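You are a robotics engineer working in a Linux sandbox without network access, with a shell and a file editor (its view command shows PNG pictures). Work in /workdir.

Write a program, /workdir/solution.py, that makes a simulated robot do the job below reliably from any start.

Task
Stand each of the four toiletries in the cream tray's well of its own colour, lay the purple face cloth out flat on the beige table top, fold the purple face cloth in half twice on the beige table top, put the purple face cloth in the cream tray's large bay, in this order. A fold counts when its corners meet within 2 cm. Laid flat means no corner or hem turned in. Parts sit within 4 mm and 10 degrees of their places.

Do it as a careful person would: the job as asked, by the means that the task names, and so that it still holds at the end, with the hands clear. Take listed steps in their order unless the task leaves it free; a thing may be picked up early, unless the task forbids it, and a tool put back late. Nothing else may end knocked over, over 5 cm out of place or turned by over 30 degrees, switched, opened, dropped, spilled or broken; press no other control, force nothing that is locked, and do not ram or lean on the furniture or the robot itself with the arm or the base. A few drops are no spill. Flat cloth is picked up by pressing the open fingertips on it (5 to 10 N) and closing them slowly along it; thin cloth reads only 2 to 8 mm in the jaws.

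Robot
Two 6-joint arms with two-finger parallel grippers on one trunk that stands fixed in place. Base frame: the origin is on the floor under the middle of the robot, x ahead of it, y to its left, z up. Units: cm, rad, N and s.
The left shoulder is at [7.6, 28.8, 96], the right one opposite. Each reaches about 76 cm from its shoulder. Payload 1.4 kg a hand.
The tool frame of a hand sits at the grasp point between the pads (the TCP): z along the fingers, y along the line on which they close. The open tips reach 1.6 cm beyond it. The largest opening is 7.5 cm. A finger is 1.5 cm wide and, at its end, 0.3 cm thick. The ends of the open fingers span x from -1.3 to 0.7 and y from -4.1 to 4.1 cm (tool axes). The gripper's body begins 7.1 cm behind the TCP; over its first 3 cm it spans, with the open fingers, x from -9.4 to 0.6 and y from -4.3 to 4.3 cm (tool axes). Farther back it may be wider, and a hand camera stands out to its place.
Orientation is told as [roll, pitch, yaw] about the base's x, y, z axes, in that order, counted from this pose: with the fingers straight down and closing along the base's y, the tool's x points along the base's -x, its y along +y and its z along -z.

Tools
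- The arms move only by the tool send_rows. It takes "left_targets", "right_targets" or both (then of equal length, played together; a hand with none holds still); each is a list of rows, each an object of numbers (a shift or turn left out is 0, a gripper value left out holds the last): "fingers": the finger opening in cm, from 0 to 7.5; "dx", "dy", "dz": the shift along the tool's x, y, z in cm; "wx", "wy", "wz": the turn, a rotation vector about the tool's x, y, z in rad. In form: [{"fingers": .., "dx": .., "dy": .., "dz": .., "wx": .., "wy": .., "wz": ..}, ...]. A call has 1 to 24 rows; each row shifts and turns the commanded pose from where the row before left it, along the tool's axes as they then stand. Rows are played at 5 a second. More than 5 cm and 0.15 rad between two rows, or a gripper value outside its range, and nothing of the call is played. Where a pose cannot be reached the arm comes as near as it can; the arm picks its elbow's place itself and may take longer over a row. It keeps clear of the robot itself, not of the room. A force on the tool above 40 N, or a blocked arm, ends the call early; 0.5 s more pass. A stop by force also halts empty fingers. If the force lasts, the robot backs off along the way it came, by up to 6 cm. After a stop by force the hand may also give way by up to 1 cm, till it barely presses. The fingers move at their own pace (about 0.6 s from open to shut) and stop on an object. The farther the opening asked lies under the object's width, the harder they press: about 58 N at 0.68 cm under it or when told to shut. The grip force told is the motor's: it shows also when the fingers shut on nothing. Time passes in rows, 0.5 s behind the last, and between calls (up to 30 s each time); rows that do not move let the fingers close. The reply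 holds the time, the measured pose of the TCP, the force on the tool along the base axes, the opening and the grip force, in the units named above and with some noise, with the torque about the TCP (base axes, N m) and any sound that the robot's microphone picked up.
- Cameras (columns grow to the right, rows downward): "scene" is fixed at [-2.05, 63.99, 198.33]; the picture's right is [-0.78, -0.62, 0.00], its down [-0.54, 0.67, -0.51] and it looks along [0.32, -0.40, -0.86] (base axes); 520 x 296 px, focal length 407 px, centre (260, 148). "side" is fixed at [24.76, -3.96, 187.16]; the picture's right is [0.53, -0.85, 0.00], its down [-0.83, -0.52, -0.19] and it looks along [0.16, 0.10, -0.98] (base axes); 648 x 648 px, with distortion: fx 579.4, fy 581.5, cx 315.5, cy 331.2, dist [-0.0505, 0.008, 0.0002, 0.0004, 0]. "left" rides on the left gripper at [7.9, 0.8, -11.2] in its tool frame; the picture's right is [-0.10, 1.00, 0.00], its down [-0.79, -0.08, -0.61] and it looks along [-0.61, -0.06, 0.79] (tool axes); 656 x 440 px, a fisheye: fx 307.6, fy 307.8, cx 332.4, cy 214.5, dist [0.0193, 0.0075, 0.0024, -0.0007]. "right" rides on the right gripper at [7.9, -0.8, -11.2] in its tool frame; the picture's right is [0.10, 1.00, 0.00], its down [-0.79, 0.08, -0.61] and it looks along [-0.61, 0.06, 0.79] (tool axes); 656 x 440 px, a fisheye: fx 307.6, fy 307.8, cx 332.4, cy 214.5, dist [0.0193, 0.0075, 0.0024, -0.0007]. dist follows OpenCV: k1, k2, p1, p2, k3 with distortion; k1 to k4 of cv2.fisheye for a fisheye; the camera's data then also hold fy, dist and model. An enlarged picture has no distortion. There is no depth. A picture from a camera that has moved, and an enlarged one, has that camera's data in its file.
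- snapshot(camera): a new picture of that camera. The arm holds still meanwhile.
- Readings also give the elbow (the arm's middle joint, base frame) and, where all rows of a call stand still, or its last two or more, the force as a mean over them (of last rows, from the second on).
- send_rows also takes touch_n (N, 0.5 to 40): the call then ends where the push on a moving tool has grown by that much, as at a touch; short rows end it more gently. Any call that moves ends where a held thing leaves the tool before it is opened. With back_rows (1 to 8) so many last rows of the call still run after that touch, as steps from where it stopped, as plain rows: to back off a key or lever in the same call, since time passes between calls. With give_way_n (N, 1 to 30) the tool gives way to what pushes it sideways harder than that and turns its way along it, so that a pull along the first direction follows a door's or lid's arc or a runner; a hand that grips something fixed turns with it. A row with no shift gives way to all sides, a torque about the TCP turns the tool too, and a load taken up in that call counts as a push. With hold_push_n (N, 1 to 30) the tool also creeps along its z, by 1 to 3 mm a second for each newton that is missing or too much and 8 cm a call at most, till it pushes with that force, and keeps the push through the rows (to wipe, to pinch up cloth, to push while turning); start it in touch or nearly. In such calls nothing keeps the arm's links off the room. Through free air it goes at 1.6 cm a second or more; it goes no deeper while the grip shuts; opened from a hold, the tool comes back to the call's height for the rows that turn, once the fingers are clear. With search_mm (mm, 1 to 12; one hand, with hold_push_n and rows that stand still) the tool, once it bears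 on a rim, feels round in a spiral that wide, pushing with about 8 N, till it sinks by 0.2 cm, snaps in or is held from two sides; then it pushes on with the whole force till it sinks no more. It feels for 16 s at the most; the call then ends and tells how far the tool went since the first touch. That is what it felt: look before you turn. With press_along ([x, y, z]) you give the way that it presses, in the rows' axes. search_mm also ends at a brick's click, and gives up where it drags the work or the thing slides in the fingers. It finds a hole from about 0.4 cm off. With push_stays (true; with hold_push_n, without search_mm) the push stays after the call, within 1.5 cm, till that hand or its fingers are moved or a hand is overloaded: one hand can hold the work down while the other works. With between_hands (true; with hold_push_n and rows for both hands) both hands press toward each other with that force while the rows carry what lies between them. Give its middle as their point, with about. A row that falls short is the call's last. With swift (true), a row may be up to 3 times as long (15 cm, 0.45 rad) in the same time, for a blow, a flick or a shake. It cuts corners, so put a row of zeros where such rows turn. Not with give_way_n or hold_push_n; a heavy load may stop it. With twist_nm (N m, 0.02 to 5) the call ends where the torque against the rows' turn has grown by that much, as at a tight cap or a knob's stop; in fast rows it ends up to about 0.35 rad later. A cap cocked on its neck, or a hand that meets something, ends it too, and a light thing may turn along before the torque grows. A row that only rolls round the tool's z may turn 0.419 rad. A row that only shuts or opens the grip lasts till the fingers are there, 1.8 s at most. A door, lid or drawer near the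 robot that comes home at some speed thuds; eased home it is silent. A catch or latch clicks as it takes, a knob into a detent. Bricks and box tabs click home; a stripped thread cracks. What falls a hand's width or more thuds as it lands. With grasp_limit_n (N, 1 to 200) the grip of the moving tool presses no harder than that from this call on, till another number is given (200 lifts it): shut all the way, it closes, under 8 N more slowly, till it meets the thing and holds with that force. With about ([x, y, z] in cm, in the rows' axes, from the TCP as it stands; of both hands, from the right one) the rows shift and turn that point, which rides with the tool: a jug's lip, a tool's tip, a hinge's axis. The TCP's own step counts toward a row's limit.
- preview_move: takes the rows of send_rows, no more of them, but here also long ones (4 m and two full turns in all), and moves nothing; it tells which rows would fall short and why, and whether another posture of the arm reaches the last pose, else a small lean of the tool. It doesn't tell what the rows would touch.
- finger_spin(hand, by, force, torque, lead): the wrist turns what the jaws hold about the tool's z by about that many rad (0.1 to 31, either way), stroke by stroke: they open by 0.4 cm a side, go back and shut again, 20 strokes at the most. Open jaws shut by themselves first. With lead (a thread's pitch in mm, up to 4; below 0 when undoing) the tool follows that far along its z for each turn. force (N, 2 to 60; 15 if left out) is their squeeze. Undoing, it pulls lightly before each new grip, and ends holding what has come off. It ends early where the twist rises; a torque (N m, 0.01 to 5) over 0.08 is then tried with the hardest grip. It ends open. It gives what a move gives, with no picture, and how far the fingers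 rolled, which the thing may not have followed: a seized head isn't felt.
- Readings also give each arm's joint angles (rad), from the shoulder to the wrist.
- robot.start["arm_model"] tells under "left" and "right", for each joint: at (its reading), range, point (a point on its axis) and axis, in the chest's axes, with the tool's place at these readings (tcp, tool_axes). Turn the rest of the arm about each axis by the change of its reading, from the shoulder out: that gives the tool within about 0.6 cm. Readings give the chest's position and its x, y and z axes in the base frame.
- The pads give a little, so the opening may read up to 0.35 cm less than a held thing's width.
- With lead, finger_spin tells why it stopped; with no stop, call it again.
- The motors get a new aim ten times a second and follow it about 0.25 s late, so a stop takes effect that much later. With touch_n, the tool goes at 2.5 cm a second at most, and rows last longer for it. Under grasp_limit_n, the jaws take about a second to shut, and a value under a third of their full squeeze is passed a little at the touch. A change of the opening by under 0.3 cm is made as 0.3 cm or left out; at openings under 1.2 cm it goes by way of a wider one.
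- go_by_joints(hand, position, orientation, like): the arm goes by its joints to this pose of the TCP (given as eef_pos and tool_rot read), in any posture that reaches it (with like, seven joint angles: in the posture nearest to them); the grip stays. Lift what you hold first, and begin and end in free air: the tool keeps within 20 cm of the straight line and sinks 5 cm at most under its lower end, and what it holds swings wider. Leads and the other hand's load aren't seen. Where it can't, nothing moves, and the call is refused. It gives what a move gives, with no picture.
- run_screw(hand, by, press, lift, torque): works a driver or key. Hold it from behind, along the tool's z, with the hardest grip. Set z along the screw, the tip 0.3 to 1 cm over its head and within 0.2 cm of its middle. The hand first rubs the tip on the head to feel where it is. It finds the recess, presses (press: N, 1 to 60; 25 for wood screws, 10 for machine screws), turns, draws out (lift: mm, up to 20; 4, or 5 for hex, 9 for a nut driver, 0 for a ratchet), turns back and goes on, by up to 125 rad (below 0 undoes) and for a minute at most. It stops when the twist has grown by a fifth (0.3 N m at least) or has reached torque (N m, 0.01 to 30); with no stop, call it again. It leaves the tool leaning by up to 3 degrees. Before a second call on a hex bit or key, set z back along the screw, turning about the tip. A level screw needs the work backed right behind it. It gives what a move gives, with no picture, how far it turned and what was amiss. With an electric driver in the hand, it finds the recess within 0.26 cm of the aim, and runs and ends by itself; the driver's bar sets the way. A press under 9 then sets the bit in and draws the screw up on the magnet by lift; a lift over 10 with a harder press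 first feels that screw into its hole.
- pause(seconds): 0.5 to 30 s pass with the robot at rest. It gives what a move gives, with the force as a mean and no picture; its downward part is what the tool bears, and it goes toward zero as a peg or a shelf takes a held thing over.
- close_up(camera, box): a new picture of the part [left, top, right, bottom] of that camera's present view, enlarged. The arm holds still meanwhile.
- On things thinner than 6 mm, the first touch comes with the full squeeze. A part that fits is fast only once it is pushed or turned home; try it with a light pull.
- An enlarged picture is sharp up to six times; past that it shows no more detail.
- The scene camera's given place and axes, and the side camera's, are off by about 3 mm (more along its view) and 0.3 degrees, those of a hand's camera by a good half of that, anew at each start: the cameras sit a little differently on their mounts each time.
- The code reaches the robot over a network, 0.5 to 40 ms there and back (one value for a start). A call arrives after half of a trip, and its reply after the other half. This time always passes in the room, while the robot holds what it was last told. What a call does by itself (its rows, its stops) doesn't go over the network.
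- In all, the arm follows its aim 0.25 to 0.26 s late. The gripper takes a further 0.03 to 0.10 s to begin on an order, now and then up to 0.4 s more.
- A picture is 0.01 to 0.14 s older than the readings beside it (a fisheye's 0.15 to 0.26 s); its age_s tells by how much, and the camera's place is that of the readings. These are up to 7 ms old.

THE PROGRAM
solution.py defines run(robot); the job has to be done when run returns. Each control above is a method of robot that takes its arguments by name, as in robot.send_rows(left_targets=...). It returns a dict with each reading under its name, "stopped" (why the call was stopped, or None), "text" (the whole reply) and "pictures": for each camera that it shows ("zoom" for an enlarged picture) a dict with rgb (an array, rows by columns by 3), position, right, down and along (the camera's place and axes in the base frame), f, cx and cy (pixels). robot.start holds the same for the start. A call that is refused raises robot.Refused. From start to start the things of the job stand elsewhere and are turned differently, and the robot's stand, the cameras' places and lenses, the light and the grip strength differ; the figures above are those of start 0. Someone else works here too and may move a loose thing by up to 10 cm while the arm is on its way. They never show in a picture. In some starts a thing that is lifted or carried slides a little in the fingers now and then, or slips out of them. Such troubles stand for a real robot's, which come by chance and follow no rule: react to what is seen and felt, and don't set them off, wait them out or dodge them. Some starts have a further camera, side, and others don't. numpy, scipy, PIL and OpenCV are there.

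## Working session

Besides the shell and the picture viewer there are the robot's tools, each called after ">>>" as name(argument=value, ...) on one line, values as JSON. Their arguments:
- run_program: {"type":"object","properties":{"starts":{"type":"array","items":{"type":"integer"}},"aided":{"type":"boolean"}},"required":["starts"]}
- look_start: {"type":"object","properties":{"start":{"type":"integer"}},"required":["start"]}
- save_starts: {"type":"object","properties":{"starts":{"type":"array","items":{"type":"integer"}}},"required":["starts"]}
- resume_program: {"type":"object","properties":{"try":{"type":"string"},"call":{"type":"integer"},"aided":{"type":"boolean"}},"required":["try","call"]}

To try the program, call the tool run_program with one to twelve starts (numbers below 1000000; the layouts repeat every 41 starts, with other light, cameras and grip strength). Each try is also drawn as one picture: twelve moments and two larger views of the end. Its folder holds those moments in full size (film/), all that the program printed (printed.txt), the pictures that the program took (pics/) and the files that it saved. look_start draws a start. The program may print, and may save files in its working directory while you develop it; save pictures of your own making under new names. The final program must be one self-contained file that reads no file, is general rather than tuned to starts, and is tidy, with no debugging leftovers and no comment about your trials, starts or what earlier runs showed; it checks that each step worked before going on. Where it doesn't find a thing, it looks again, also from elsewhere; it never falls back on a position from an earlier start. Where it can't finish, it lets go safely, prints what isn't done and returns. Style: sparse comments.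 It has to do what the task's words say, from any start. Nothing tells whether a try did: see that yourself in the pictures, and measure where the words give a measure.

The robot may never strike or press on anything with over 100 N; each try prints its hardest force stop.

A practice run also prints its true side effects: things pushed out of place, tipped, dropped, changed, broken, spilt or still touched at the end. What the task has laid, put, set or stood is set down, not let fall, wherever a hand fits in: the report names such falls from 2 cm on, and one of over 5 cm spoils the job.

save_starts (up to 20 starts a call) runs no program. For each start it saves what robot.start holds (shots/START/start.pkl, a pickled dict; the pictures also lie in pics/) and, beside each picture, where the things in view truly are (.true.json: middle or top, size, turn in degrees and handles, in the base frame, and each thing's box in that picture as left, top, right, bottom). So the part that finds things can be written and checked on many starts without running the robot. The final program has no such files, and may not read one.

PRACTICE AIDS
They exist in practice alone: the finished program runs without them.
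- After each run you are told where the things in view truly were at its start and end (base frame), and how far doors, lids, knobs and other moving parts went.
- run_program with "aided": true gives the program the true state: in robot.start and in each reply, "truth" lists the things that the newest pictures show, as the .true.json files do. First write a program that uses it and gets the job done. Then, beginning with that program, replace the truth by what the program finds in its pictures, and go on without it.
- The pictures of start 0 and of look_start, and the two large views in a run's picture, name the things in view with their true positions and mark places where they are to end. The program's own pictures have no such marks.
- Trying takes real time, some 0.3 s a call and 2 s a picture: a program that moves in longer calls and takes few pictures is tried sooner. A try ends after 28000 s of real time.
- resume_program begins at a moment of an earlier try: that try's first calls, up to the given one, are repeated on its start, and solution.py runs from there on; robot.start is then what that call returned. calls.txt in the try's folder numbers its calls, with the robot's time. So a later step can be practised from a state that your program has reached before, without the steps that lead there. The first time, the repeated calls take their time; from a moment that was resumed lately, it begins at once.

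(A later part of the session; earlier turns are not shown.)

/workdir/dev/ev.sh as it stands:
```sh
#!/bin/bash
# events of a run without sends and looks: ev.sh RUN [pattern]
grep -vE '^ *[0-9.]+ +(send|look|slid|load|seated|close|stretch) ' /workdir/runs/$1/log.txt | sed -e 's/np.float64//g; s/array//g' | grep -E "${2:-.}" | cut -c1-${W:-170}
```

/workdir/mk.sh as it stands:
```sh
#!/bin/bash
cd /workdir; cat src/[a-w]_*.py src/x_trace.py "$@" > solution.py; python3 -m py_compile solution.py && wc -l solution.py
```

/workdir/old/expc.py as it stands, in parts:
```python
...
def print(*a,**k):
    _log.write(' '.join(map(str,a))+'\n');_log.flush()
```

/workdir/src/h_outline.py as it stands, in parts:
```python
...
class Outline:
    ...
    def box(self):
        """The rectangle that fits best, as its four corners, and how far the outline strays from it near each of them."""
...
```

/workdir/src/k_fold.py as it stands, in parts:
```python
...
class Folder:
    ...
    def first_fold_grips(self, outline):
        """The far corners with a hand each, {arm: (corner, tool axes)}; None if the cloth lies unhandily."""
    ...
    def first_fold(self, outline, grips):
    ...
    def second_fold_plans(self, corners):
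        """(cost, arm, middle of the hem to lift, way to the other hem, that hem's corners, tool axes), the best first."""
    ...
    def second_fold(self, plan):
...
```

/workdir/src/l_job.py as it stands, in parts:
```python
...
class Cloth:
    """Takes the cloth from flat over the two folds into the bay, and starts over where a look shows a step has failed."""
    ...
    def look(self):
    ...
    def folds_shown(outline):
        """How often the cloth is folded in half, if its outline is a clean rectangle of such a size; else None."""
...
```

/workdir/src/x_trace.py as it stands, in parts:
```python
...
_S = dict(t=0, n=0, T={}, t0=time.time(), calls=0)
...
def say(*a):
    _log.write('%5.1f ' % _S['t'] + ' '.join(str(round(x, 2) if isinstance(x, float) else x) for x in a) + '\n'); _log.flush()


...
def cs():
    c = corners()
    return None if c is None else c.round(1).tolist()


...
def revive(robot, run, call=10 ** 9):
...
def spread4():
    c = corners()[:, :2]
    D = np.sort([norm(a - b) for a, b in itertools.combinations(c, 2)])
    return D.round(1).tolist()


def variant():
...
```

```bash
cd /workdir && cat src/b_view.py src/c_world.py
```

```text
def blur(image, sigma):
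    return cv2.GaussianBlur(image.astype(np.float32), (0, 0), sigma)


def sample(image, uv):
    """Values at pixel places; NaN outside the picture."""
    uv = np.asarray(uv)
    flat = (np.atleast_2d(uv.reshape(-1, 2) if uv.ndim < 3 else uv.reshape(-1, uv.shape[-2], 2)) - 0.5).astype(np.float32)
    flat = flat if flat.ndim == 3 else flat[None]
    values = cv2.remap(image.astype(np.float32, copy=False), flat[..., 0], flat[..., 1], cv2.INTER_LINEAR,
                       borderMode=cv2.BORDER_CONSTANT, borderValue=[float('nan')] * 4)
    return values.reshape(uv.shape[:-1] + image.shape[2:])


def grown(mask, pixels):
    disc = cv2.getStructuringElement(cv2.MORPH_ELLIPSE, (2 * abs(pixels) + 1,) * 2)
    return (cv2.dilate if pixels > 0 else cv2.erode)(mask.astype(np.uint8), disc) > 0


def blobs(mask, least):
    labels, count = ndimage.label(mask)
    sizes = np.bincount(labels.ravel(), minlength=count + 1)
    return [labels == k for k in np.argsort(-sizes) if k and sizes[k] >= least]


class FixedView:
    """A picture of a camera that stands in the room."""

    def __init__(self, picture):
        self.raw, self.picture = picture['rgb'], picture
        self.hidden = np.zeros(self.raw.shape[:2], bool)

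    def at(self, image, points):
        p = self.picture
        d = (points - p['position']) @ np.array([p[k] for k in ('right', 'down', 'along')]).T
        a = d[..., :2] / np.maximum(d[..., 2:], 1)
        bend = 1 + p.get('dist', [0])[0] * np.minimum(norm(a), 1)[..., None] ** 2
        return sample(image, [p['cx'], p['cy']] + p['f'] * a * bend)


class View:
    """A picture of a hand's fisheye, with its colours balanced on the table top."""
    HUES = {'red': (345, 12, 0.42), 'orange': (12, 42, 0.42), 'green': (115, 175, 0.3), 'blue': (205, 236, 0.48),
            'purple': (243, 285, 0.25), 'pink': (300, 345, 0.22)}

    def __init__(self, picture, tint=None):
        self.raw = picture['rgb']
        self.focal = np.array([picture['f'], picture['fy']])
        self.centre = np.array([picture['cx'], picture['cy']])
        self.dist = picture['dist']
        self.origin = self.read_origin = np.array(picture['position'], float)
        self.axes = self.read_axes = np.array([picture[k] for k in ('right', 'down', 'along')], float).T
        self.balance(tint)
        outline = np.array([[90, 440], [100, 290], [235, 135], [430, 135], [565, 290], [575, 440]], np.int32)
        self.by_fingers = cv2.fillPoly(np.zeros(self.grey.shape, np.uint8), [outline], 1) > 0
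        self.gripper = grown(self.by_fingers & (self.value < 85) & (self.saturation < 0.45), 3)
        self.hidden = self.gripper.copy()

    def balance(self, tint):
        smooth = blur(self.raw, 0.7)
        grid = np.stack(np.meshgrid(np.arange(27.0, 60), np.arange(-15.0, 70)), -1)
        v = sample(smooth, self.project(lifted(grid, TABLE_Z))).reshape(-1, 3)
        v = v[v[:, 1] > 80]
        v = v[(v[:, 1] > 1.04 * v[:, 2]) & (v[:, 1] > 0.75 * v[:, 0]) & (v[:, 1] < 1.1 * v[:, 0])]
        level = np.median(v[:, 1]) if len(v) > 50 else 180.0
        if tint is None:
            v = v[v.max(1) < 235]
            tint = np.median(v / v[:, 1:2], 0)
        self.tint = tint
        self.rgb = (smooth * (160 / (level * tint))).astype(np.float32)
        self.grey = self.rgb.mean(2)
        soft = blur(self.rgb, 0.9)
        self.hue, self.saturation, self.value = cv2.split(cv2.cvtColor(soft, cv2.COLOR_RGB2HSV))
        self.coolness = (soft[..., 2] - soft[..., :2].mean(2)) / (self.value + 1)
        self.plain = (self.saturation < 0.25) & (self.value > 75)
        self.table = self.plain & (self.coolness > -0.16) & (self.coolness < np.where(smooth.max(2) > 228, 0.12, 0.055))

    def covered(self, points):
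        hull = cv2.convexHull(self.project(points).astype(np.int32))
        return cv2.fillConvexPoly(np.zeros(self.grey.shape, np.uint8), hull, 1) > 0

    def behind(self, centres, radii):
        """The pixels that these balls cover."""
        mask, offset = np.zeros(self.grey.shape, np.uint8), centres - self.origin
        for uv, size, facing in zip(self.project(centres), radii / norm(offset), unit(offset) @ self.axes[:, 2]):
            if facing > 0.2:
                cv2.circle(mask, tuple(uv.astype(int).tolist()), int(1.15 * size * self.focal[0]) + 4, 1, -1)
        return mask > 0

    def colour(self, name):
        low, high, least = self.HUES[name]
        return ((self.hue - low) % 360 < (high - low) % 360) & (self.saturation > least) & (self.value > 35)

    def project(self, points):
        d = (np.asarray(points, float) - self.origin) @ self.axes
        r = norm(d[..., :2]) + 1e-9
        t = np.arctan2(r, d[..., 2])
        return self.centre + self.focal * d[..., :2] * (t * self.bend(np.minimum(t, 1.5)) / r)[..., None]

    def bend(self, t):
        return 1 + t * t * np.polyval(self.dist[::-1], t * t)

    def local_rays(self, uv):
        a = (np.asarray(uv, float) - self.centre) / self.focal
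        r = norm(a) + 1e-9
        t = r
        for _ in range(6):
            t = r / self.bend(t)
        return np.concatenate([a * (np.sin(t) / r)[..., None], np.cos(t)[..., None]], -1)

    def rays(self, uv):
        return self.local_rays(uv) @ self.axes.T

    def on_plane(self, uv, z):
        d = self.rays(uv)
        return self.origin[:2] + d[..., :2] * ((z - self.origin[2]) / np.minimum(d[..., 2], -0.02))[..., None]

    def at(self, image, points):
        return sample(image, self.project(points))

    def zoom(self, points):
        """How many pixels count as one at these points: more where they are very near."""
        return np.clip(18 / norm(points - self.origin), 1, 3)

    def edges(self, image, points, outward, reach, least, ridge=0.0):
        """Looks within `reach` pixels of each point, along `outward`, for the steepest fall of the image,
        or for a bright line `ridge` cm wide. Gives the pixels and which of them were found."""
        uv, zoom = self.project(points), self.zoom(points)
        along = (self.project(points + 0.01 * outward) - uv) / 0.01
        way, steps = unit(along) * zoom[:, None], np.arange(-reach - 9, reach + 9.1, 0.5)
        profile = sample(image, uv[:, None] + way[:, None] * steps[:, None])
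        seen = np.isfinite(profile).all(1)
        profile = np.nan_to_num(profile)
        if ridge:
            index = np.arange(len(steps))
            side = np.clip(np.round(2 * ridge * norm(along) / zoom), 4, 16).astype(int)[:, None]
            a, b = (profile - np.take_along_axis(profile, np.clip(index + s * side, 0, index[-1]), 1) for s in (1, -1))
            response = ndimage.gaussian_filter1d(np.minimum(a, b) / 2 + (a + b) / 4, 1.5, axis=1)
        else:
            response = -ndimage.gaussian_filter1d(profile, 1.5, axis=1, order=1) * 2
        best = np.where(np.abs(steps) <= reach, response, -1e9).argmax(1)
        a, b, c = (response[np.arange(len(best)), best + k] for k in (-1, 0, 1))
        shift = steps[best] + 0.25 * np.clip((a - c) / np.minimum(a - 2 * b + c, -1e-9), -1, 1)
        return uv + way * shift[:, None], seen & (b > least) & (b >= np.maximum(a, c))


def sides(half, count, inset):
    """Points along the four sides of a rectangle, with their outward directions."""
    points, outward = [], []
    for axis, sign in itertools.product((0, 1), (-1, 1)):
        side = np.zeros((count, 2))
        side[:, axis] = sign * half[axis]
        side[:, 1 - axis] = np.linspace(-1, 1, count) * (half[1 - axis] - inset)
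        points.append(side)
        outward.append(np.tile(np.eye(2)[axis] * sign, (count, 1)))
    return np.concatenate(points), np.concatenate(outward)


def circle(count):
    return toward(np.linspace(0, 2 * np.pi, count, endpoint=False))


def kit_rim(count):
    points, outward = sides(KIT_HALF - 0.12, count, 1.5)
    return np.r_[points, points[:count] * [0, 1] + [5.75, 0]], np.r_[outward, outward[:count]]


def well(colour):
    return np.array([WELL_X, TOILETRIES[colour][2]])


def across(axis):
    u = unit(np.cross(axis, [1.0, 0, 0] if abs(axis[0]) < 0.7 else [0, 1.0, 0]))
    return np.array([u, np.cross(axis, u)])


def cylinder(colour, foot, axis, margin):
    r, h, _ = TOILETRIES[colour]
    ring = foot + circle(12) @ across(axis) * (r + margin)
    return np.concatenate([ring + axis * s for s in (-margin, h / 2, h + margin)])


def strength(view, colour):
    weights = {'green': (-0.7, 1, -0.3), 'pink': (0.3, -1, 0.7), 'orange': (0, 1, -1), 'blue': (-1, 0, 1),
               'red': (1, -1, 0), 'purple': (0, -1, 1)}
    return view.rgb @ np.array(weights[colour], np.float32)


def best_pose(layers, corner, yaws):
    """Where a flat pattern scores highest. Layers: (map at 1 cm a cell from `corner`, points in the thing's frame)."""
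    best, pad = (-1e9, None), 26
    layers = [(np.pad(m, pad), points) for m, points in layers]
    rows, cols = np.array(layers[0][0].shape) - 2 * pad
    for yaw in yaws:
        total = np.zeros((rows, cols), np.float32)
        for m, points in layers:
            for i, j in np.round(placed(np.array([pad, pad, yaw]), points)).astype(int):
                total += m[i:i + rows, j:j + cols] / len(points)
        i, j = np.unravel_index(total.argmax(), total.shape)
        if total[i, j] > best[0]:
            best = total[i, j], np.array([corner[0] + i, corner[1] + j, yaw])
    return best


def find_table(views):
    """The table's middle: where a bright, warm rectangle of its size ends on all sides."""
    xy, total = np.stack(np.mgrid[-5:130:0.5, -75:135:0.5], -1), 0
    size = (2 * TABLE_SIZE).astype(int)
    for view, axis, sign in itertools.product(views, (0, 1), (-1, 1)):
        warmth = np.log(np.maximum(view.at(view.raw, lifted(xy, TABLE_Z)) @ [1, 0.5, -1], 0) + 15)
        fall = np.nan_to_num(np.clip(np.roll(warmth, 2 * sign, axis) - np.roll(warmth, -2 * sign, axis), -0.6, 0.9))
        fall = ndimage.uniform_filter1d(fall, size[1 - axis], 1 - axis, mode='constant')
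        total = total + np.roll(fall, -sign * size[axis] // 2, axis)
    total = np.where((np.abs(xy - [60, 30]) < [14, 30]).all(-1), blur(total, 1.0), -9)
    return xy[np.unravel_index(total.argmax(), total.shape)]


def find_leaflet(views, table):
    """The pose of the leaflet on the table's far half, from the outline and the print of its sloping face."""
    xy = table[:2] + np.stack(np.mgrid[-8:40:0.5, -62:62:0.5], -1)
    heights, steps = [0, 3, 8, 13, 18, 23, LEAFLET_HEIGHT], []
    for view in views:
        light = np.log(blur(view.raw, 0.7) + 8)
        shades = np.where(view.hidden[..., None], np.nan, np.dstack([light.mean(2), 2.5 * (light[..., 2] - light[..., 0])]))
        cuts = np.array([view.at(shades, lifted(xy, TABLE_Z + h)) for h in heights])
        steps.append([np.tanh(norm(np.roll(cuts, 1, axis) - np.roll(cuts, -1, axis)) / 0.12) for axis in (1, 2)])
    steps, (depth, width) = np.nansum(steps, 0) / (np.isfinite(steps).sum(0) + 0.3), LEAFLET_HALF
    behind = (xy[..., 0] > table[0] + 8) & (np.abs(xy[..., 1] - table[1]) < 38)
    layers = [(9.0 * behind, np.zeros((1, 2)))]
    for h, ahead, aside in zip(heights, *steps):
        row = np.c_[np.full(21, LEAFLET_SLOPE * h - depth), np.linspace(-1, 1, 21) * width]
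        if h == 0:
            layers += [(1.5 * np.maximum(ahead - aside, 0), row), (-0.5 * (ahead + aside), row - [2, 0])]
        elif h == LEAFLET_HEIGHT:
            layers += [(np.maximum(ahead - aside, 0), row)]
        else:
            layers += [(0.5 * aside, row[::20]), (-0.15 * (ahead + aside), row[::20] * [1, 1.1]), (0.25 * blur(ahead + aside, 3), row[1:-1])]
    return best_pose([(blur(m, 1.0)[::2, ::2], points) for m, points in layers], xy[0, 0], rad(np.arange(-30, 31, 2)))[1]


class World:
    """A Kalman estimate of each arm's joint offsets and camera mount, and of the places of table and trays."""
    SLOT = {'left': 0, 'right': 12, 'table': 24, 'kit': 27, 'red': 30}
    SIZE = 33
    SLACK = np.array([0.006, 0.004, 0.004, 0.004, 0.006, 0.005])

    def __init__(self, table):
        arm = [0.008, 0.008, 0.008, 0.04, 0.035, 0.05] + [0.003] * 3 + [0.18] * 3
        self.cov = np.diag(np.square(arm + arm + [2.5, 2.5, 0.002] + [1.0] * 6))
        self.x = np.zeros(self.SIZE)
        self.x[24:26] = table
        self.known, self.filled = set(), set()
        self.loose = {}
        self.leaflet = None

    def pose(self, name, x=None):
        return (self.x if x is None else x)[self.SLOT[name]:][:3].copy()

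    def offsets(self, name):
        return self.x[self.SLOT[name]:][:6]

    def put(self, name, pose, doubt=(1.0, 1.0, 0.05)):
        k = slice(self.SLOT[name], self.SLOT[name] + 3)
        self.x[k], self.cov[k], self.cov[:, k] = pose, 0, 0
        self.cov[k, k] = np.diag(np.square(doubt))
        self.known.add(name)

    def seat(self, colour):
        return lifted(placed(self.pose('kit'), well(colour)), FLOOR_Z)

    def toiletries(self):
        """Foot and axis of each toiletry that is known and in no hand."""
        return {**self.loose, **{colour: (self.seat(colour), UP) for colour in self.filled}}

    def on_table(self, xy):
        return -box_distance(within(self.pose('table'), xy), TABLE_SIZE / 2)

    def ground(self, xy):
        trays = [(self.pose(n), half) for n, half in (('kit', KIT_HALF), ('red', RED_HALF)) if n in self.known]
        return FLOOR_Z if any(box_distance(within(pose, xy), half) < 0 for pose, half in trays) else TABLE_Z

    def digest(self, arm, view):
        """Corrects the view's place from the edges that it shows, and learns from them."""
        fit = Fit(self, arm, view)
        for colour, foot, axis in [(c, *at) for c, at in self.toiletries().items()] + ([arm.load()] if arm.held else []):
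            view.hidden |= view.covered(cylinder(colour, foot, axis, 0.3))
        fit.table_edges()
        for name in ('kit', 'red'):
            if name not in self.known or fit.misses(name):
                pose = self.search(view, name)
                if pose is not None:
                    self.put(name, pose)
                    fit = Fit(self, arm, view)
                    fit.table_edges()
        for reach in (12, 6, 3):
            fit.solve(fit.lines + fit.tray_edges('kit', reach) + fit.tray_edges('red', reach), reach / 4)
        n = self.SIZE
        self.x, self.cov, arm.slack = fit.x[:n], fit.cov[:n, :n], fit.x[n:]
        view.fit = fit
        view.confirms = {name for name in self.known if fit.agreement(name) > 0.5}
        return view

    def from_leaflet(self, xy, z=TABLE_Z):
        """Distance to the leaflet, which leans back from its foot."""
        if self.leaflet is None:
            return np.full(np.shape(xy)[:-1], 99.0)
        local = within(self.leaflet, xy)
        ahead = 0.9 * (LEAFLET_SLOPE * (z - TABLE_Z) - LEAFLET_HALF[0] - local[..., 0])
        return np.maximum(np.maximum(ahead, z - TABLE_Z - LEAFLET_HEIGHT - 0.5), np.abs(local[..., 1]) - LEAFLET_HALF[1] - 1)

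    def clearance(self, points, ignore=()):
        """Distance from each point to the nearest thing above the table top."""
        xy, z = points[..., :2], points[..., 2]

        def prism(aside, top):
            return norm(np.maximum(np.stack([aside, z - top], -1), 0)) + np.minimum(np.maximum(aside, z - top), 0)

        gaps = [prism(xy[..., 0] - PLATE[0], PLATE[2]), self.from_leaflet(xy, z)]
        beside = within(self.pose('table'), xy) + TABLE_SIZE / 2
        gaps += [prism(np.maximum(beside[..., 1] + 5, 8 - beside[..., 0]), 88), prism(np.maximum(beside[..., 1] + 11, 17.5 - beside[..., 0]), 114)]
        if 'kit' in self.known:
            local = within(self.pose('kit'), xy)
            walls = np.minimum(np.abs(box_distance(local, KIT_HALF - 0.15)), box_distance(local - [5.75, 0], [0, KIT_HALF[1]]))
            gaps.append(prism(walls - 0.15, RIM_Z))
        if 'red' in self.known and 'red' not in ignore:
            gaps.append(prism(box_distance(within(self.pose('red'), xy), RED_HALF), 75.2))
        for colour, (foot, axis) in self.toiletries().items():
            if colour not in ignore:
                (r, h, _), along = TOILETRIES[colour], (points - foot) @ axis
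                gaps.append(box_distance(np.stack([norm(points - foot - along[..., None] * axis), along - h / 2], -1), [r, h / 2]))
        return np.min(gaps, 0)

    def search(self, view, name):
        corner = self.pose('table')[:2] - TABLE_SIZE / 2
        grid = corner + np.stack(np.mgrid[0:66:0.25, 0:121:0.25], -1)
        near = (norm(grid - view.origin[:2]) < 42)

        def flat(image, z):
            return np.nan_to_num(view.at(image, lifted(grid, z))) * near

        def coarse(m, sigma=2.0):
            return blur(m, sigma)[::4, ::4]

        if name == 'red':
            red, table = (coarse(flat(m, 75.0)) for m in (view.colour('red'), view.table))
            score, pose = best_pose([(red - table, sides([7.0, 7.0], 12, 0)[0]), (table - 2 * red, sides([9.2, 9.2], 12, 0)[0])],
                                    corner, rad(np.arange(-45, 45, 3)))
            return pose if score > 0.95 else None
        light = flat(np.log(view.grey + 5), RIM_Z)
        ridge = np.clip((light - cv2.morphologyEx(light, cv2.MORPH_OPEN, np.ones((5, 5)))) / 0.12, 0, 1)
        ridge = coarse(ridge * grown(flat(view.plain, RIM_Z) > 0.9, -1))
        layers = [(6 * np.minimum(ridge - blur(ridge, 2.0), 0.2), kit_rim(20)[0])]
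        for colour in sorted(set(TOILETRIES) - self.filled):
            layers.append((coarse(flat(view.colour(colour), 75.7)), well(colour) + circle(12) * (TOILETRIES[colour][0] + 0.3)))
        score, pose = best_pose(layers, corner, rad(np.arange(0, 360, 3)))
        self.score = score
        return pose if score > 0.4 + 0.2 * (len(layers) - 1) else None


class Fit:
    """One view's part in the estimate: the state of the world with this view's joint slack appended."""

    def __init__(self, world, arm, view):
        self.world, self.arm, self.view = world, arm, view
        n = world.SIZE
        self.prior = np.r_[world.x, np.zeros(6)]
        self.cov = np.diag(np.r_[np.zeros(n), world.SLACK ** 2])
        self.cov[:n, :n] = world.cov
        for name in ('kit', 'red'):
            k = world.SLOT[name] + np.arange(3)
            self.cov[k, k] += np.square([0.05, 0.05, 0.002])
        self.information = np.linalg.inv(self.cov)
        self.lines = []
        self.set(self.prior)

    def set(self, x):
        arm, view, k = self.arm, self.view, self.world.SLOT[self.arm.name]
        self.x = x
        p, R = arm.corrected(x[k:k + 6], x[-6:])
        view.origin = p + R @ (arm.read_R.T @ (view.read_origin - arm.read_p) + x[k + 9:k + 12])
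        view.axes = R @ turn(x[k + 6:k + 9]) @ arm.read_R.T @ view.read_axes
        _, _, points, axes = arm.kin.forward(arm.read_q + x[k:k + 6] + x[-6:])
        self.motion = np.zeros((6, len(x)))
        self.motion[:, k:k + 6] = self.motion[:, -6:] = np.c_[axes, np.cross(axes, view.origin - points)].T
        self.motion[3:, k:k + 6] -= arm.zeroing
        self.motion[:3, k + 6:k + 9] = self.motion[3:, k + 9:k + 12] = R

    def misfit(self, name, points, outward, rays):
        """Angles between rays and the edges they should lie on, and their change with the state."""
        pose, view = self.world.pose(name, self.x), self.view
        at = lifted(placed(pose, points), points[:, 2])
        along = lifted(left_of(placed(pose, outward) - pose[:2]), 0)
        d = rays @ view.axes.T
        normal = unit(np.cross(at - view.origin, along))
        if name == 'table':
            at = view.origin + d * ((TABLE_Z - view.origin[2]) / np.minimum(d[:, 2], -0.1))[:, None]
        push = normal / norm(at - view.origin)[:, None]
        J = np.c_[np.cross(d, normal), push] @ self.motion
        J[:, self.world.SLOT[name]:][:, :3] = -np.c_[push[:, :2], (push[:, :2] * left_of(at[:, :2] - pose[:2])).sum(1)]
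        pixels = view.focal[0] / view.zoom(at)
        return (normal * d).sum(1) * pixels, J * pixels[:, None]

    def solve(self, groups, scale):
        groups = [g for g in groups if len(g[1])]
        for _ in range(5 if groups else 0):
            H, g = self.information.copy(), self.information @ (self.prior - self.x)
            for group in groups:
                r, J = self.misfit(*group)
                weight = 1 / (1 + (r / scale) ** 2) / 1.3 ** 2
                H += J.T @ (J * weight[:, None])
                g -= J.T @ (r * weight)
            self.cov = np.linalg.inv(H)
            self.set(self.x + self.cov @ g)

    def table_edges(self):
        """Takes for each side of the table the best straight run of edge with no table top beyond it."""
        view = self.view
        grey = np.clip(view.grey, 0, 255).astype(np.uint8)
        v, u = np.nonzero(cv2.Canny(grey, 30, 60, L2gradient=True))
        fall = -unit(np.stack([cv2.Sobel(blur(view.grey, 1), cv2.CV_32F, *d)[v, u] for d in ((1, 0), (0, 1))], -1))
        uv = np.c_[u, v] + 0.5
        top = blobs(grown(view.table, -2) & (view.value > 100), 400)
        top = grown(sum(top[:3], np.zeros(grey.shape)) > 0, 2)
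        dimmed = sample(view.grey, uv + 4 * fall) / sample(view.grey, uv - 4 * fall)
        keep = (sample(top, uv - 4 * fall) > 0.9) & (dimmed < np.where(sample(view.coolness, uv + 4 * fall) > 0.02, 0.85, 0.5))
        keep &= (view.rays(uv)[:, 2] < -0.33) & (sample(view.hidden, uv + 3 * fall) < 0.1)
        uv, fall = uv[keep], fall[keep]
        if len(uv) < 30:
            return
        xy = view.on_plane(uv, TABLE_Z)
        tangent = unit(view.on_plane(uv + left_of(fall), TABLE_Z) - xy)
        facing = left_of(tangent) * np.sign(((view.on_plane(uv + fall, TABLE_Z) - xy) * left_of(tangent)).sum(1))[:, None]
        rays, rng = view.local_rays(uv), np.random.default_rng(0)
        found = []
        for outward in np.r_[np.eye(2), -np.eye(2)]:
            point = outward * TABLE_SIZE / 2
            points, outwards = np.tile([*point, TABLE_Z], (len(uv), 1)), np.tile(outward, (len(uv), 1))
            r, J = self.misfit('table', points, outwards, rays)
            spread = np.sqrt(((J @ self.cov) * J).sum(1))
            by_stand = (outward[0] < 0) & ((view.origin[0] < PLATE[0] + 6) | (xy[:, 0] < PLATE[0] + 1.5))
            k = np.nonzero((facing @ outward > 0.9) & (np.abs(r) < 3 * spread + 2) & ~by_stand)[0]
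            if len(k) < 40:
                continue
            normals = unit(np.cross(*rays[rng.choice(k, (2, 200))]))
            support = np.abs(normals @ rays[k].T) * view.focal[0] < 1.0
            along = np.abs(unit(np.cross(normals @ view.axes.T, UP))[:, :2] @ outward) < 0.2
            k = k[support[(support.sum(1) * along).argmax()]]
            if len(k) < 40 or not along.any():
                continue
            centre = xy[k].mean(0)
            across = np.linalg.svd(xy[k] - centre)[2][1]
            beyond = xy[k] + 5 * across * np.sign(across @ outward)
            behind = np.nan_to_num(view.at(top, lifted(beyond, TABLE_Z))).mean()
            coloured = np.nan_to_num(sample(view.colour('red') | view.colour('purple'), uv[k] + 4 * fall[k])).mean()
            if behind < 0.3 and coloured < 0.3:
                k = k[np.argsort(xy[k] @ left_of(outward))][::max(3, len(k) // 40)]
                at = lifted(xy[k], TABLE_Z)
                exact, ok = view.edges(view.grey, at, lifted(np.tile(outward, (len(k), 1)), 0), 2, 3)
                found.append(('table', points[k][ok], outwards[k][ok], view.local_rays(exact[ok])))
        for line in sorted(found, key=lambda g: -len(g[1])):
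            r, J = self.misfit(*line)
            if len(r) >= 10 and r @ np.linalg.solve(J @ self.cov @ J.T + np.eye(len(r)), r) < len(r) + 25:
                self.lines.append(line)
                self.solve(self.lines, 100.0)

    def tray_model(self, name):
        """Edges to look for: (image, points, outward, least response, width if it is a line)."""
        view = self.view
        eye = within(self.world.pose(name, self.x), view.origin)
        if name == 'red':
            points, outward = sides([RED_HALF, RED_HALF], 14, 1.5)
            z = np.where(((eye - points) * outward).sum(1) > 0, TABLE_Z, 75.2)
            return [(strength(view, 'red'), lifted(points, z), outward, 12, 0)]
        points, outward = kit_rim(20)
        model = [(np.log(view.grey + 5), lifted(points, RIM_Z), outward, 0.03, 0.32)]
        for colour in sorted(set(TOILETRIES) - self.world.filled):
            r, out = TOILETRIES[colour][0], circle(24)
            far = (((well(colour) + out * r - eye) * out).sum(1) > 0)[:, None]
            points = well(colour) + out * (r + np.where(far, 0.52, 0.14))
            image = view.rgb @ np.array([1, 0, -1], np.float32) if colour == 'orange' else strength(view, colour)
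            model.append((image, lifted(points, RING_Z), np.where(far, out, -out), 6, 0))
        return model

    def tray_edges(self, name, reach):
        view, pose, groups = self.view, self.world.pose(name, self.x), []
        self.expected = 0
        for image, points, outward, least, ridge in self.tray_model(name) if name in self.world.known else []:
            at = lifted(placed(pose, points), points[:, 2])
            direction = lifted(placed(pose, outward) - pose[:2], 0)
            uv, ok = view.edges(image, at, direction, reach, least, ridge)
            clear = (norm(at - view.origin) < 55) & (view.at(view.hidden, at) < 0.1)
            if ridge:
                clear &= view.at(grown(view.plain, -3), at) > 0.9
            elif name == 'red':
                clear &= view.at(view.table, at + direction) > 0.9
            ok &= clear
            self.expected += clear.sum()
            groups.append((name, points[ok], outward[ok], view.local_rays(uv[ok])))
        return groups

    def agreement(self, name):
        """The share of a tray's edges in plain view that lie where they should."""
        good = sum((np.abs(self.misfit(*g)[0]) < 1.5).sum() for g in self.tray_edges(name, 3) if len(g[1]))
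        return good / max(self.expected, 25)

    def misses(self, name):
        """Whether the tray's place is in view but the tray is not there."""
        before, cov = self.x, self.cov
        for reach in (12, 5):
            self.solve(self.lines + self.tray_edges(name, reach), reach / 4)
        missing = self.agreement(name) < 0.45 and self.expected > 25
        self.cov = cov
        self.set(before)
        return missing
```

```bash
cd /workdir && rm -rf view/lock* && cat > src/y_lab.py <<'EOF'


def run(robot):
    k = variant(); say('variant', k, time.strftime('%X'))
    bot = revive(robot, '025_start6', 197); L, Rr = bot.arms
    cloth = Cloth(bot, np.array([42.5, 1.0])); hands, folder = cloth.hands, cloth.folder
    folder.GRIP = [2.8, 4.5, 7.2][k % 3]
    try:
        o = cloth.look(); grips = folder.first_fold_grips(o)
        folder.first_fold(o, grips); say('F1', _S['calls'], cs())
        cloth.centre = cloth.centre - [7, 0]
        o = cloth.look(); cloth.folds_shown(o)
        plans = folder.second_fold_plans(o.box()[0]); say([(p[0], p[1].name) for p in plans])
        folder.second_fold(plans[0]); say('F2', _S['calls'], cs(), spread4())
        cloth.centre = cloth.centre + 7 * plans[0][3]
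        o = cloth.look(); cloth.folds_shown(o)
    except Exception:
        print(traceback.format_exc()[-600:])
    print(k, time.strftime('%X'))
EOF
./mk.sh src/y_lab.py
```

```text
2379 solution.py
```

>>> resume_program(try="025_start6", call=197, aided=true)

```text
start 6: the program ran to its end; ended at 399 s after 45 calls; force stops 0; side effects: none; picture: runs/030_start6/film.png
truly, at the start (base frame, cm): cream shower kit tray middle [43.0, 37.5, 75.7], turned -79.0 degrees; shower gel bottle middle [40.8, -32.5, 79.8], turned -90.0 degrees; shampoo bottle middle [40.9, -24.5, 79.3], turned -90.0 degrees; hand cream jar middle [32.9, -24.4, 76.9], turned -90.0 degrees; deodorant stick middle [32.8, -32.4, 78.1], turned -90.0 degrees; purple face cloth middle [61.6, -26.5, 75.9], its own corners [[61.2, -25.7, 74.2], [68.8, -16.4, 74.3], [60.4, -35.8, 74.3], [46.8, -27.6, 74.4]], 36% lying open; beige table top top [59.5, 18.0, 74.0], turned -90.0 degrees; cream tray's large bay top [42.2, 41.7, 74.4], turned -79.0 degrees; glass cleaner trigger middle [39.4, -58.6, 108.2], turned to -0.0 degrees (shut 0.0, open 20.0); glass cleaner spray middle [42.8, -59.0, 99.0], turned -6.0 degrees; descaler trigger middle [40.1, -69.2, 108.2], turned to -0.0 degrees (shut 0.0, open 20.0); descaler spray middle [43.4, -68.5, 99.0], turned 13.0 degrees; sanitiser trigger middle [52.4, -57.8, 108.2], turned to -0.0 degrees (shut 0.0, open 20.0); sanitiser spray middle [55.8, -58.1, 99.0], turned -5.0 degrees; red toiletry tray middle [36.9, -28.5, 74.6], turned -90.0 degrees; degreaser trigger middle [53.0, -67.6, 108.2], turned to -0.0 degrees (shut 0.0, open 20.0)
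truly, at the end (base frame, cm): cream shower kit tray middle [43.0, 37.5, 75.7], turned -79.0 degrees; shower gel bottle middle [55.9, 29.8, 79.8], turned 4.0 degrees; shampoo bottle middle [48.6, 28.3, 79.3], turned -9.0 degrees; hand cream jar middle [41.2, 27.0, 76.9], turned -91.0 degrees; deodorant stick middle [33.6, 25.6, 78.1], turned -1.0 degrees; purple face cloth middle [33.5, -6.1, 75.5], its own corners [[28.0, -13.3, 75.8], [28.4, -14.2, 75.8], [26.8, -14.8, 74.5], [26.0, -11.1, 76.6]], 29% lying open; beige table top top [59.5, 18.0, 74.0], turned -90.0 degrees; cream tray's large bay top [42.2, 41.7, 74.4], turned -79.0 degrees; red toiletry tray middle [36.9, -28.5, 74.6], turned -90.0 degrees; glass cleaner trigger middle [39.4, -58.6, 108.2], turned to -0.0 degrees (shut 0.0, open 20.0); glass cleaner spray middle [42.8, -59.0, 99.0], turned -6.0 degrees
truly, parts that move: glass cleaner trigger turns from 0 (shut) to 20 (open) degrees: -0 at the start, -0 to -0 on the way, -0 at the end; descaler trigger turns from 0 (shut) to 20 (open) degrees: -0 at the start, -0 to -0 on the way, -0 at the end; sanitiser trigger turns from 0 (shut) to 20 (open) degrees: -0 at the start, -0 to -0 on the way, -0 at the end; degreaser trigger turns from 0 (shut) to 20 (open) degrees: -0 at the start, -0 to -0 on the way, -0 at the end; bathroom cleaner trigger turns from 0 (shut) to 20 (open) degrees: -0 at the start, -0 to -0 on the way, -0 at the end
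0 12:42:07
```

>>> resume_program(try="025_start6", call=197, aided=true)

```text
start 6: the program ran to its end; ended at 352 s after 10 calls; force stops 0; side effects: kit cloth is still touched; picture: runs/031_start6/film.png
truly, at the start (base frame, cm): cream shower kit tray middle [43.0, 37.5, 75.7], turned -79.0 degrees; shower gel bottle middle [40.8, -32.5, 79.8], turned -90.0 degrees; shampoo bottle middle [40.9, -24.5, 79.3], turned -90.0 degrees; hand cream jar middle [32.9, -24.4, 76.9], turned -90.0 degrees; deodorant stick middle [32.8, -32.4, 78.1], turned -90.0 degrees; purple face cloth middle [61.6, -26.5, 75.9], its own corners [[61.2, -25.7, 74.2], [68.8, -16.4, 74.3], [60.4, -35.8, 74.3], [46.8, -27.6, 74.4]], 36% lying open; beige table top top [59.5, 18.0, 74.0], turned -90.0 degrees; cream tray's large bay top [42.2, 41.7, 74.4], turned -79.0 degrees; glass cleaner trigger middle [39.4, -58.6, 108.2], turned to -0.0 degrees (shut 0.0, open 20.0); glass cleaner spray middle [42.8, -59.0, 99.0], turned -6.0 degrees; descaler trigger middle [40.1, -69.2, 108.2], turned to -0.0 degrees (shut 0.0, open 20.0); descaler spray middle [43.4, -68.5, 99.0], turned 13.0 degrees; sanitiser trigger middle [52.4, -57.8, 108.2], turned to -0.0 degrees (shut 0.0, open 20.0); sanitiser spray middle [55.8, -58.1, 99.0], turned -5.0 degrees; red toiletry tray middle [36.9, -28.5, 74.6], turned -90.0 degrees; degreaser trigger middle [53.0, -67.6, 108.2], turned to -0.0 degrees (shut 0.0, open 20.0)
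truly, at the end (base frame, cm): cream shower kit tray middle [43.0, 37.5, 75.7], turned -79.0 degrees; shower gel bottle middle [55.9, 29.8, 79.8], turned 4.0 degrees; shampoo bottle middle [48.6, 28.3, 79.3], turned -9.0 degrees; hand cream jar middle [41.2, 27.0, 76.9], turned -91.0 degrees; deodorant stick middle [33.6, 25.6, 78.1], turned -1.0 degrees; purple face cloth middle [41.1, 1.3, 75.2], its own corners [[47.1, 14.3, 84.4], [42.2, -11.0, 75.7], [29.7, -14.7, 74.5], [27.2, 14.4, 74.9]], 73% lying open; beige table top top [59.5, 18.0, 74.0], turned -90.0 degrees; cream tray's large bay top [42.2, 41.7, 74.4], turned -79.0 degrees; red toiletry tray middle [36.9, -28.5, 74.6], turned -90.0 degrees; leaflet middle [74.4, 28.7, 87.3], turned -87.0 degrees
truly, parts that move: glass cleaner trigger turns from 0 (shut) to 20 (open) degrees: -0 at the start, -0 to -0 on the way, -0 at the end; descaler trigger turns from 0 (shut) to 20 (open) degrees: -0 at the start, -0 to -0 on the way, -0 at the end; sanitiser trigger turns from 0 (shut) to 20 (open) degrees: -0 at the start, -0 to -0 on the way, -0 at the end; degreaser trigger turns from 0 (shut) to 20 (open) degrees: -0 at the start, -0 to -0 on the way, -0 at the end
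    ~~~~~~~~^^^^^^^^^^^^^^^^^^^^^^^^^^^^
  File "solution.py", line 1939, in arc
    self.hands.carry({arm: [self.hands.carrying(arm, lifted(xy + t * (ends[arm] - xy), z), yaw) for t, z in stops]
    ~~~~~~~~~~~~~~~~^^^^^^^^^^^^^^^^^^^^^^^^^^^^^^^^^^^^^^^^^^^^^^^^^^^^^^^^^^^^^^^^^^^^^^^^^^^^^^^^^^^^^^^^^^^^^^
                      for arm, (xy, yaw) in starts.items()}, rest=rest)
                      ^^^^^^^^^^^^^^^^^^^^^^^^^^^^^^^^^^^^^^^^^^^^^^^^^
  File "solution.py", line 1775, in carry
    raise Trouble('the cloth has left the fingers')
<run_path>.Trouble: the cloth has left the fingers

1 12:44:06
```

```bash
cd /workdir; for r in $(ls runs | tail -2); do echo $r; W=260 dev/ev.sh $r; done
```

```text
030_start6
  0.0 variant 0 12:37:53
340.6 OUTLINE 1 seen 1.0 area 0.99 open 0.97 [[56.4, 16.7, 74.7], [57.7, -13.0, 74.4], [28.5, -14.3, 74.5], [27.7, 14.3, 74.9]] call 3
349.6  PINCH [('l', 0.26, [-0.2, -0.6, 74.3], [0.0, -0.0, 7.0], -41, 15), ('r', 0.0, [0.3, 0.7, 74.5], [2.0, 1.0, 5.0], 49, 25)]
355.4  PINCH [('r', 0.34, [0.1, 0.5, 74.4], [1.0, 0.0, 7.0], 49, 25)]
360.1  LOWER 17 [('l', 16.03, 6.1, 0.26), ('r', 15.58, 6.7, 0.31)] view 7 [[34.7, 13.4, 75.7], [35.6, -12.7, 75.1], [29.1, -15.0, 74.5], [28.1, 14.4, 74.9]]
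362.7  LOWER 20 [('l', 15.69, 3.4, 0.26), ('r', 14.44, 4.5, 0.31)] view 9 [[32.0, 13.3, 75.5], [33.4, -12.7, 75.2], [28.1, -14.9, 74.5], [28.0, 14.3, 74.9]]
368.3  LOWER 23 [('l', 14.56, 1.4, 0.26), ('r', 15.37, 5.1, 0.31)] view 11 [[30.1, 13.0, 75.5], [34.1, -12.9, 75.1], [27.8, -14.9, 74.5], [27.4, 14.1, 74.9]]
371.1  LOWER 26 [('l', 14.84, 1.7, 0.26), ('r', 14.78, 3.7, 0.31)] view 13 [[30.4, 13.2, 75.7], [32.6, -12.8, 75.1], [27.0, -14.7, 74.5], [27.5, 14.3, 74.9]]
374.0 F1 28 [[29.1, 14.1, 76.0], [28.3, -13.7, 76.1], [26.5, -14.2, 74.5], [27.5, 14.3, 74.9]]
376.4 OUTLINE 5 seen 1.0 area 0.54 open 0.5 [[29.1, 14.1, 76.0], [28.3, -13.7, 76.1], [26.5, -14.2, 74.5], [27.5, 14.3, 74.9]] call 31
376.4 shape 31 [15.51 16.27 28.61 29.93] [0.18 0.19 0.74 0.51] 0.54
376.4 [((0.9427635743457502), 'left'), ((0.9587030760242512), 'right')]
387.9  SCOOP left 0.47 shift 0.03 facing -2 lean 0 [-0.  4. 13.] [[29.4, 11.8, 76.4], [28.1, -13.1, 76.1], [26.3, -13.7, 74.5], [28.6, 12.7, 74.3]]
392.3  LOWER 40 [('l', 15.57, 4.7, 0.47)] view 17 [[28.3, -9.4, 78.8], [28.5, -14.1, 76.1], [26.8, -14.8, 74.5], [28.1, -7.8, 77.3]]
394.9 F2 42 [[28.0, -13.3, 75.8], [28.4, -14.2, 75.8], [26.8, -14.8, 74.5], [26.0, -11.1, 76.6]] [1.0, 1.7, 1.9, 3.0, 3.8, 3.9]
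398.5 OUTLINE 6 seen 1.0 area 0.29 open 0.29 [[28.0, -13.3, 75.8], [28.4, -14.2, 75.8], [26.8, -14.8, 74.5], [26.0, -11.1, 76.6]] call 45
398.5 shape 45 [15.4  15.77 16.12 16.18] [0.85 0.34 0.4  0.48] 0.29
031_start6
  0.0 variant 1 12:43:16
340.6 OUTLINE 1 seen 1.0 area 0.99 open 0.97 [[56.4, 16.7, 74.7], [57.7, -13.0, 74.4], [28.5, -14.3, 74.5], [27.7, 14.3, 74.9]] call 3
349.4  PINCH [('l', 0.26, [-0.5, -0.6, 74.2], [1.0, -1.0, 8.0], -41, 15), ('r', 0.31, [0.1, 0.6, 74.5], [2.0, 1.0, 6.0], 49, 25)]
```

```bash
cd /workdir && cat dev/vs.py; grep -n -E 'send|look' runs/030_start6/log.txt | tail -22 | cut -c1-170; python3 dev/vs.py 030_start6 0.75 3 16 17 18 19 7 8
```

```text
# vs.py RUN SCALE COLS n n n : logged views as one sheet
exec(open('/workdir/dev/lib.py').read())
run,sc,cols=sys.argv[1],float(sys.argv[2]),int(sys.argv[3]);ims=[]
for n in sys.argv[4:]:
    d=pickle.load(open('/workdir/runs/%s/v%03d.pkl'%(run,int(n)),'rb'));im=cv2.imdecode(d['pic']['rgb'],1)[:,:,::-1].copy();cv2.putText(im,n,(5,40),0,1.3,(255,255,0),3);ims.append(im)
show(ims,cols,sc)
34:371.1   send 24 [('l', 8, [30.03, 13.25, 77.5], 0.26, [1.0, -1.0, 1.0]), ('r', 8, [32.39, -12.9, 77.32], 0.31, [3.0, 2.0, -0.0])] 
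35:371.1  look 12 left [45] {'kit'} kit [43.07 37.5   4.9 ] red [ 37.08 -28.5   -0.  ] sl [-0.   0.1  0.1  0.   0.1 -0.1] real 792
36:371.1  look 13 right [44] {'red'} kit [43.07 37.5   4.9 ] red [ 37.08 -28.48  -0.  ] sl [-0.1  0.  -0.  -0.1  0.1 -0.1] real 796
38:372.8   send 27 [('l', 2, [29.93, 13.4, 77.47], 3.46, [-0.0, 1.0, 1.0]), ('r', 2, [32.07, -13.15, 77.21], 3.51, [1.0, 1.0, 0.0])] 
39:374.0   send 28 [('l', 3, [29.58, 13.6, 83.99], 3.46, [-2.0, 1.0, -2.0]), ('r', 3, [31.88, -13.12, 83.62], 3.51, [1.0, -0.0, -2.0])] 
41:376.4   send 29 [('l', 8, [25.27, 15.38, 100.98], 7.46, [0.0, 1.0, -3.0]), ('r', 8, [25.23, -13.69, 101.04], 7.49, [-1.0, -1.0, -3.0])] 
42:376.4  look 14 left [42, 35] {'kit'} kit [43.09 37.6   4.9 ] red [ 37.07 -28.48  -0.  ] sl [ 0.1  0.1  0.  -0.   0.2  0. ] real 813
43:376.4  look 15 right [41] {'red'} kit [43.09 37.61  4.9 ] red [ 37.07 -28.56  -0.  ] sl [ 0.1 -0.  -0.   0.   0.  -0. ] real 816
47:380.2   send 32 [('r', 10, [16.43, -46.33, 98.96], 7.49, [2.0, -1.0, 2.0])] 
48:382.5   send 33 [('l', 8, [30.9, 14.17, 83.1], 7.46, [-0.0, -0.0, 1.0])] 
49:382.5  look 16 left [36] {'kit'} kit [43.05 37.59  4.9 ] red [ 37.08 -28.56  -0.  ] sl [ 0.1 -0.1  0.1  0.2  0.2 -0.1] real 829
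50:384.0   send 35 [('l', 3, [30.52, 14.3, 80.02], 4.94, [1.0, -1.0, 1.0])] 
51:385.8   send 36 [('l', 6, [30.65, 14.08, 75.9], 4.97, [1.0, 1.0, 12.0])] 
52:386.7   send 37 [('l', 2, [30.52, 13.45, 75.77], 2.47, [0.0, 4.0, 13.0])] 
53:387.9   send 38 [('l', 3, [30.47, 11.51, 75.82], 0.47, [-0.0, 4.0, 13.0])] 
55:392.3   send 39 [('l', 19, [29.32, -9.53, 78.45], 0.47, [-4.0, 6.0, 1.0])] 
56:392.3  look 17 left [37] set() kit [43.05 37.59  4.9 ] red [ 36.54 -28.64  -0.03] sl [ 0.   0.1  0.   0.   0.1 -0. ] real 876
58:393.8   send 41 [('l', 3, [29.2, -12.57, 78.58], 5.98, [-4.0, 7.0, 1.0])] 
59:394.9   send 42 [('l', 3, [28.89, -11.91, 85.1], 5.98, [6.0, -8.0, 1.0])] 
61:398.5   send 43 [('l', 13, [24.11, 6.99, 101.07], 7.49, [1.0, -2.0, 1.0]), ('r', 13, [24.12, -21.77, 101.35], 7.49, [1.0, -1.0, -0.0])] 
62:398.5  look 18 left [42, 14, 14] {'kit'} kit [43.08 37.66  4.9 ] red [ 37.31 -28.69  -0.03] sl [0.2 0.  0.1 0.  0.2 0.1] real 891
63:398.5  look 19 right [42] {'red'} kit [43.08 37.68  4.9 ] red [ 37.42 -28.53  -0.01] sl [ 0.  -0.1 -0.  -0.1 -0.  -0. ] real 894
```

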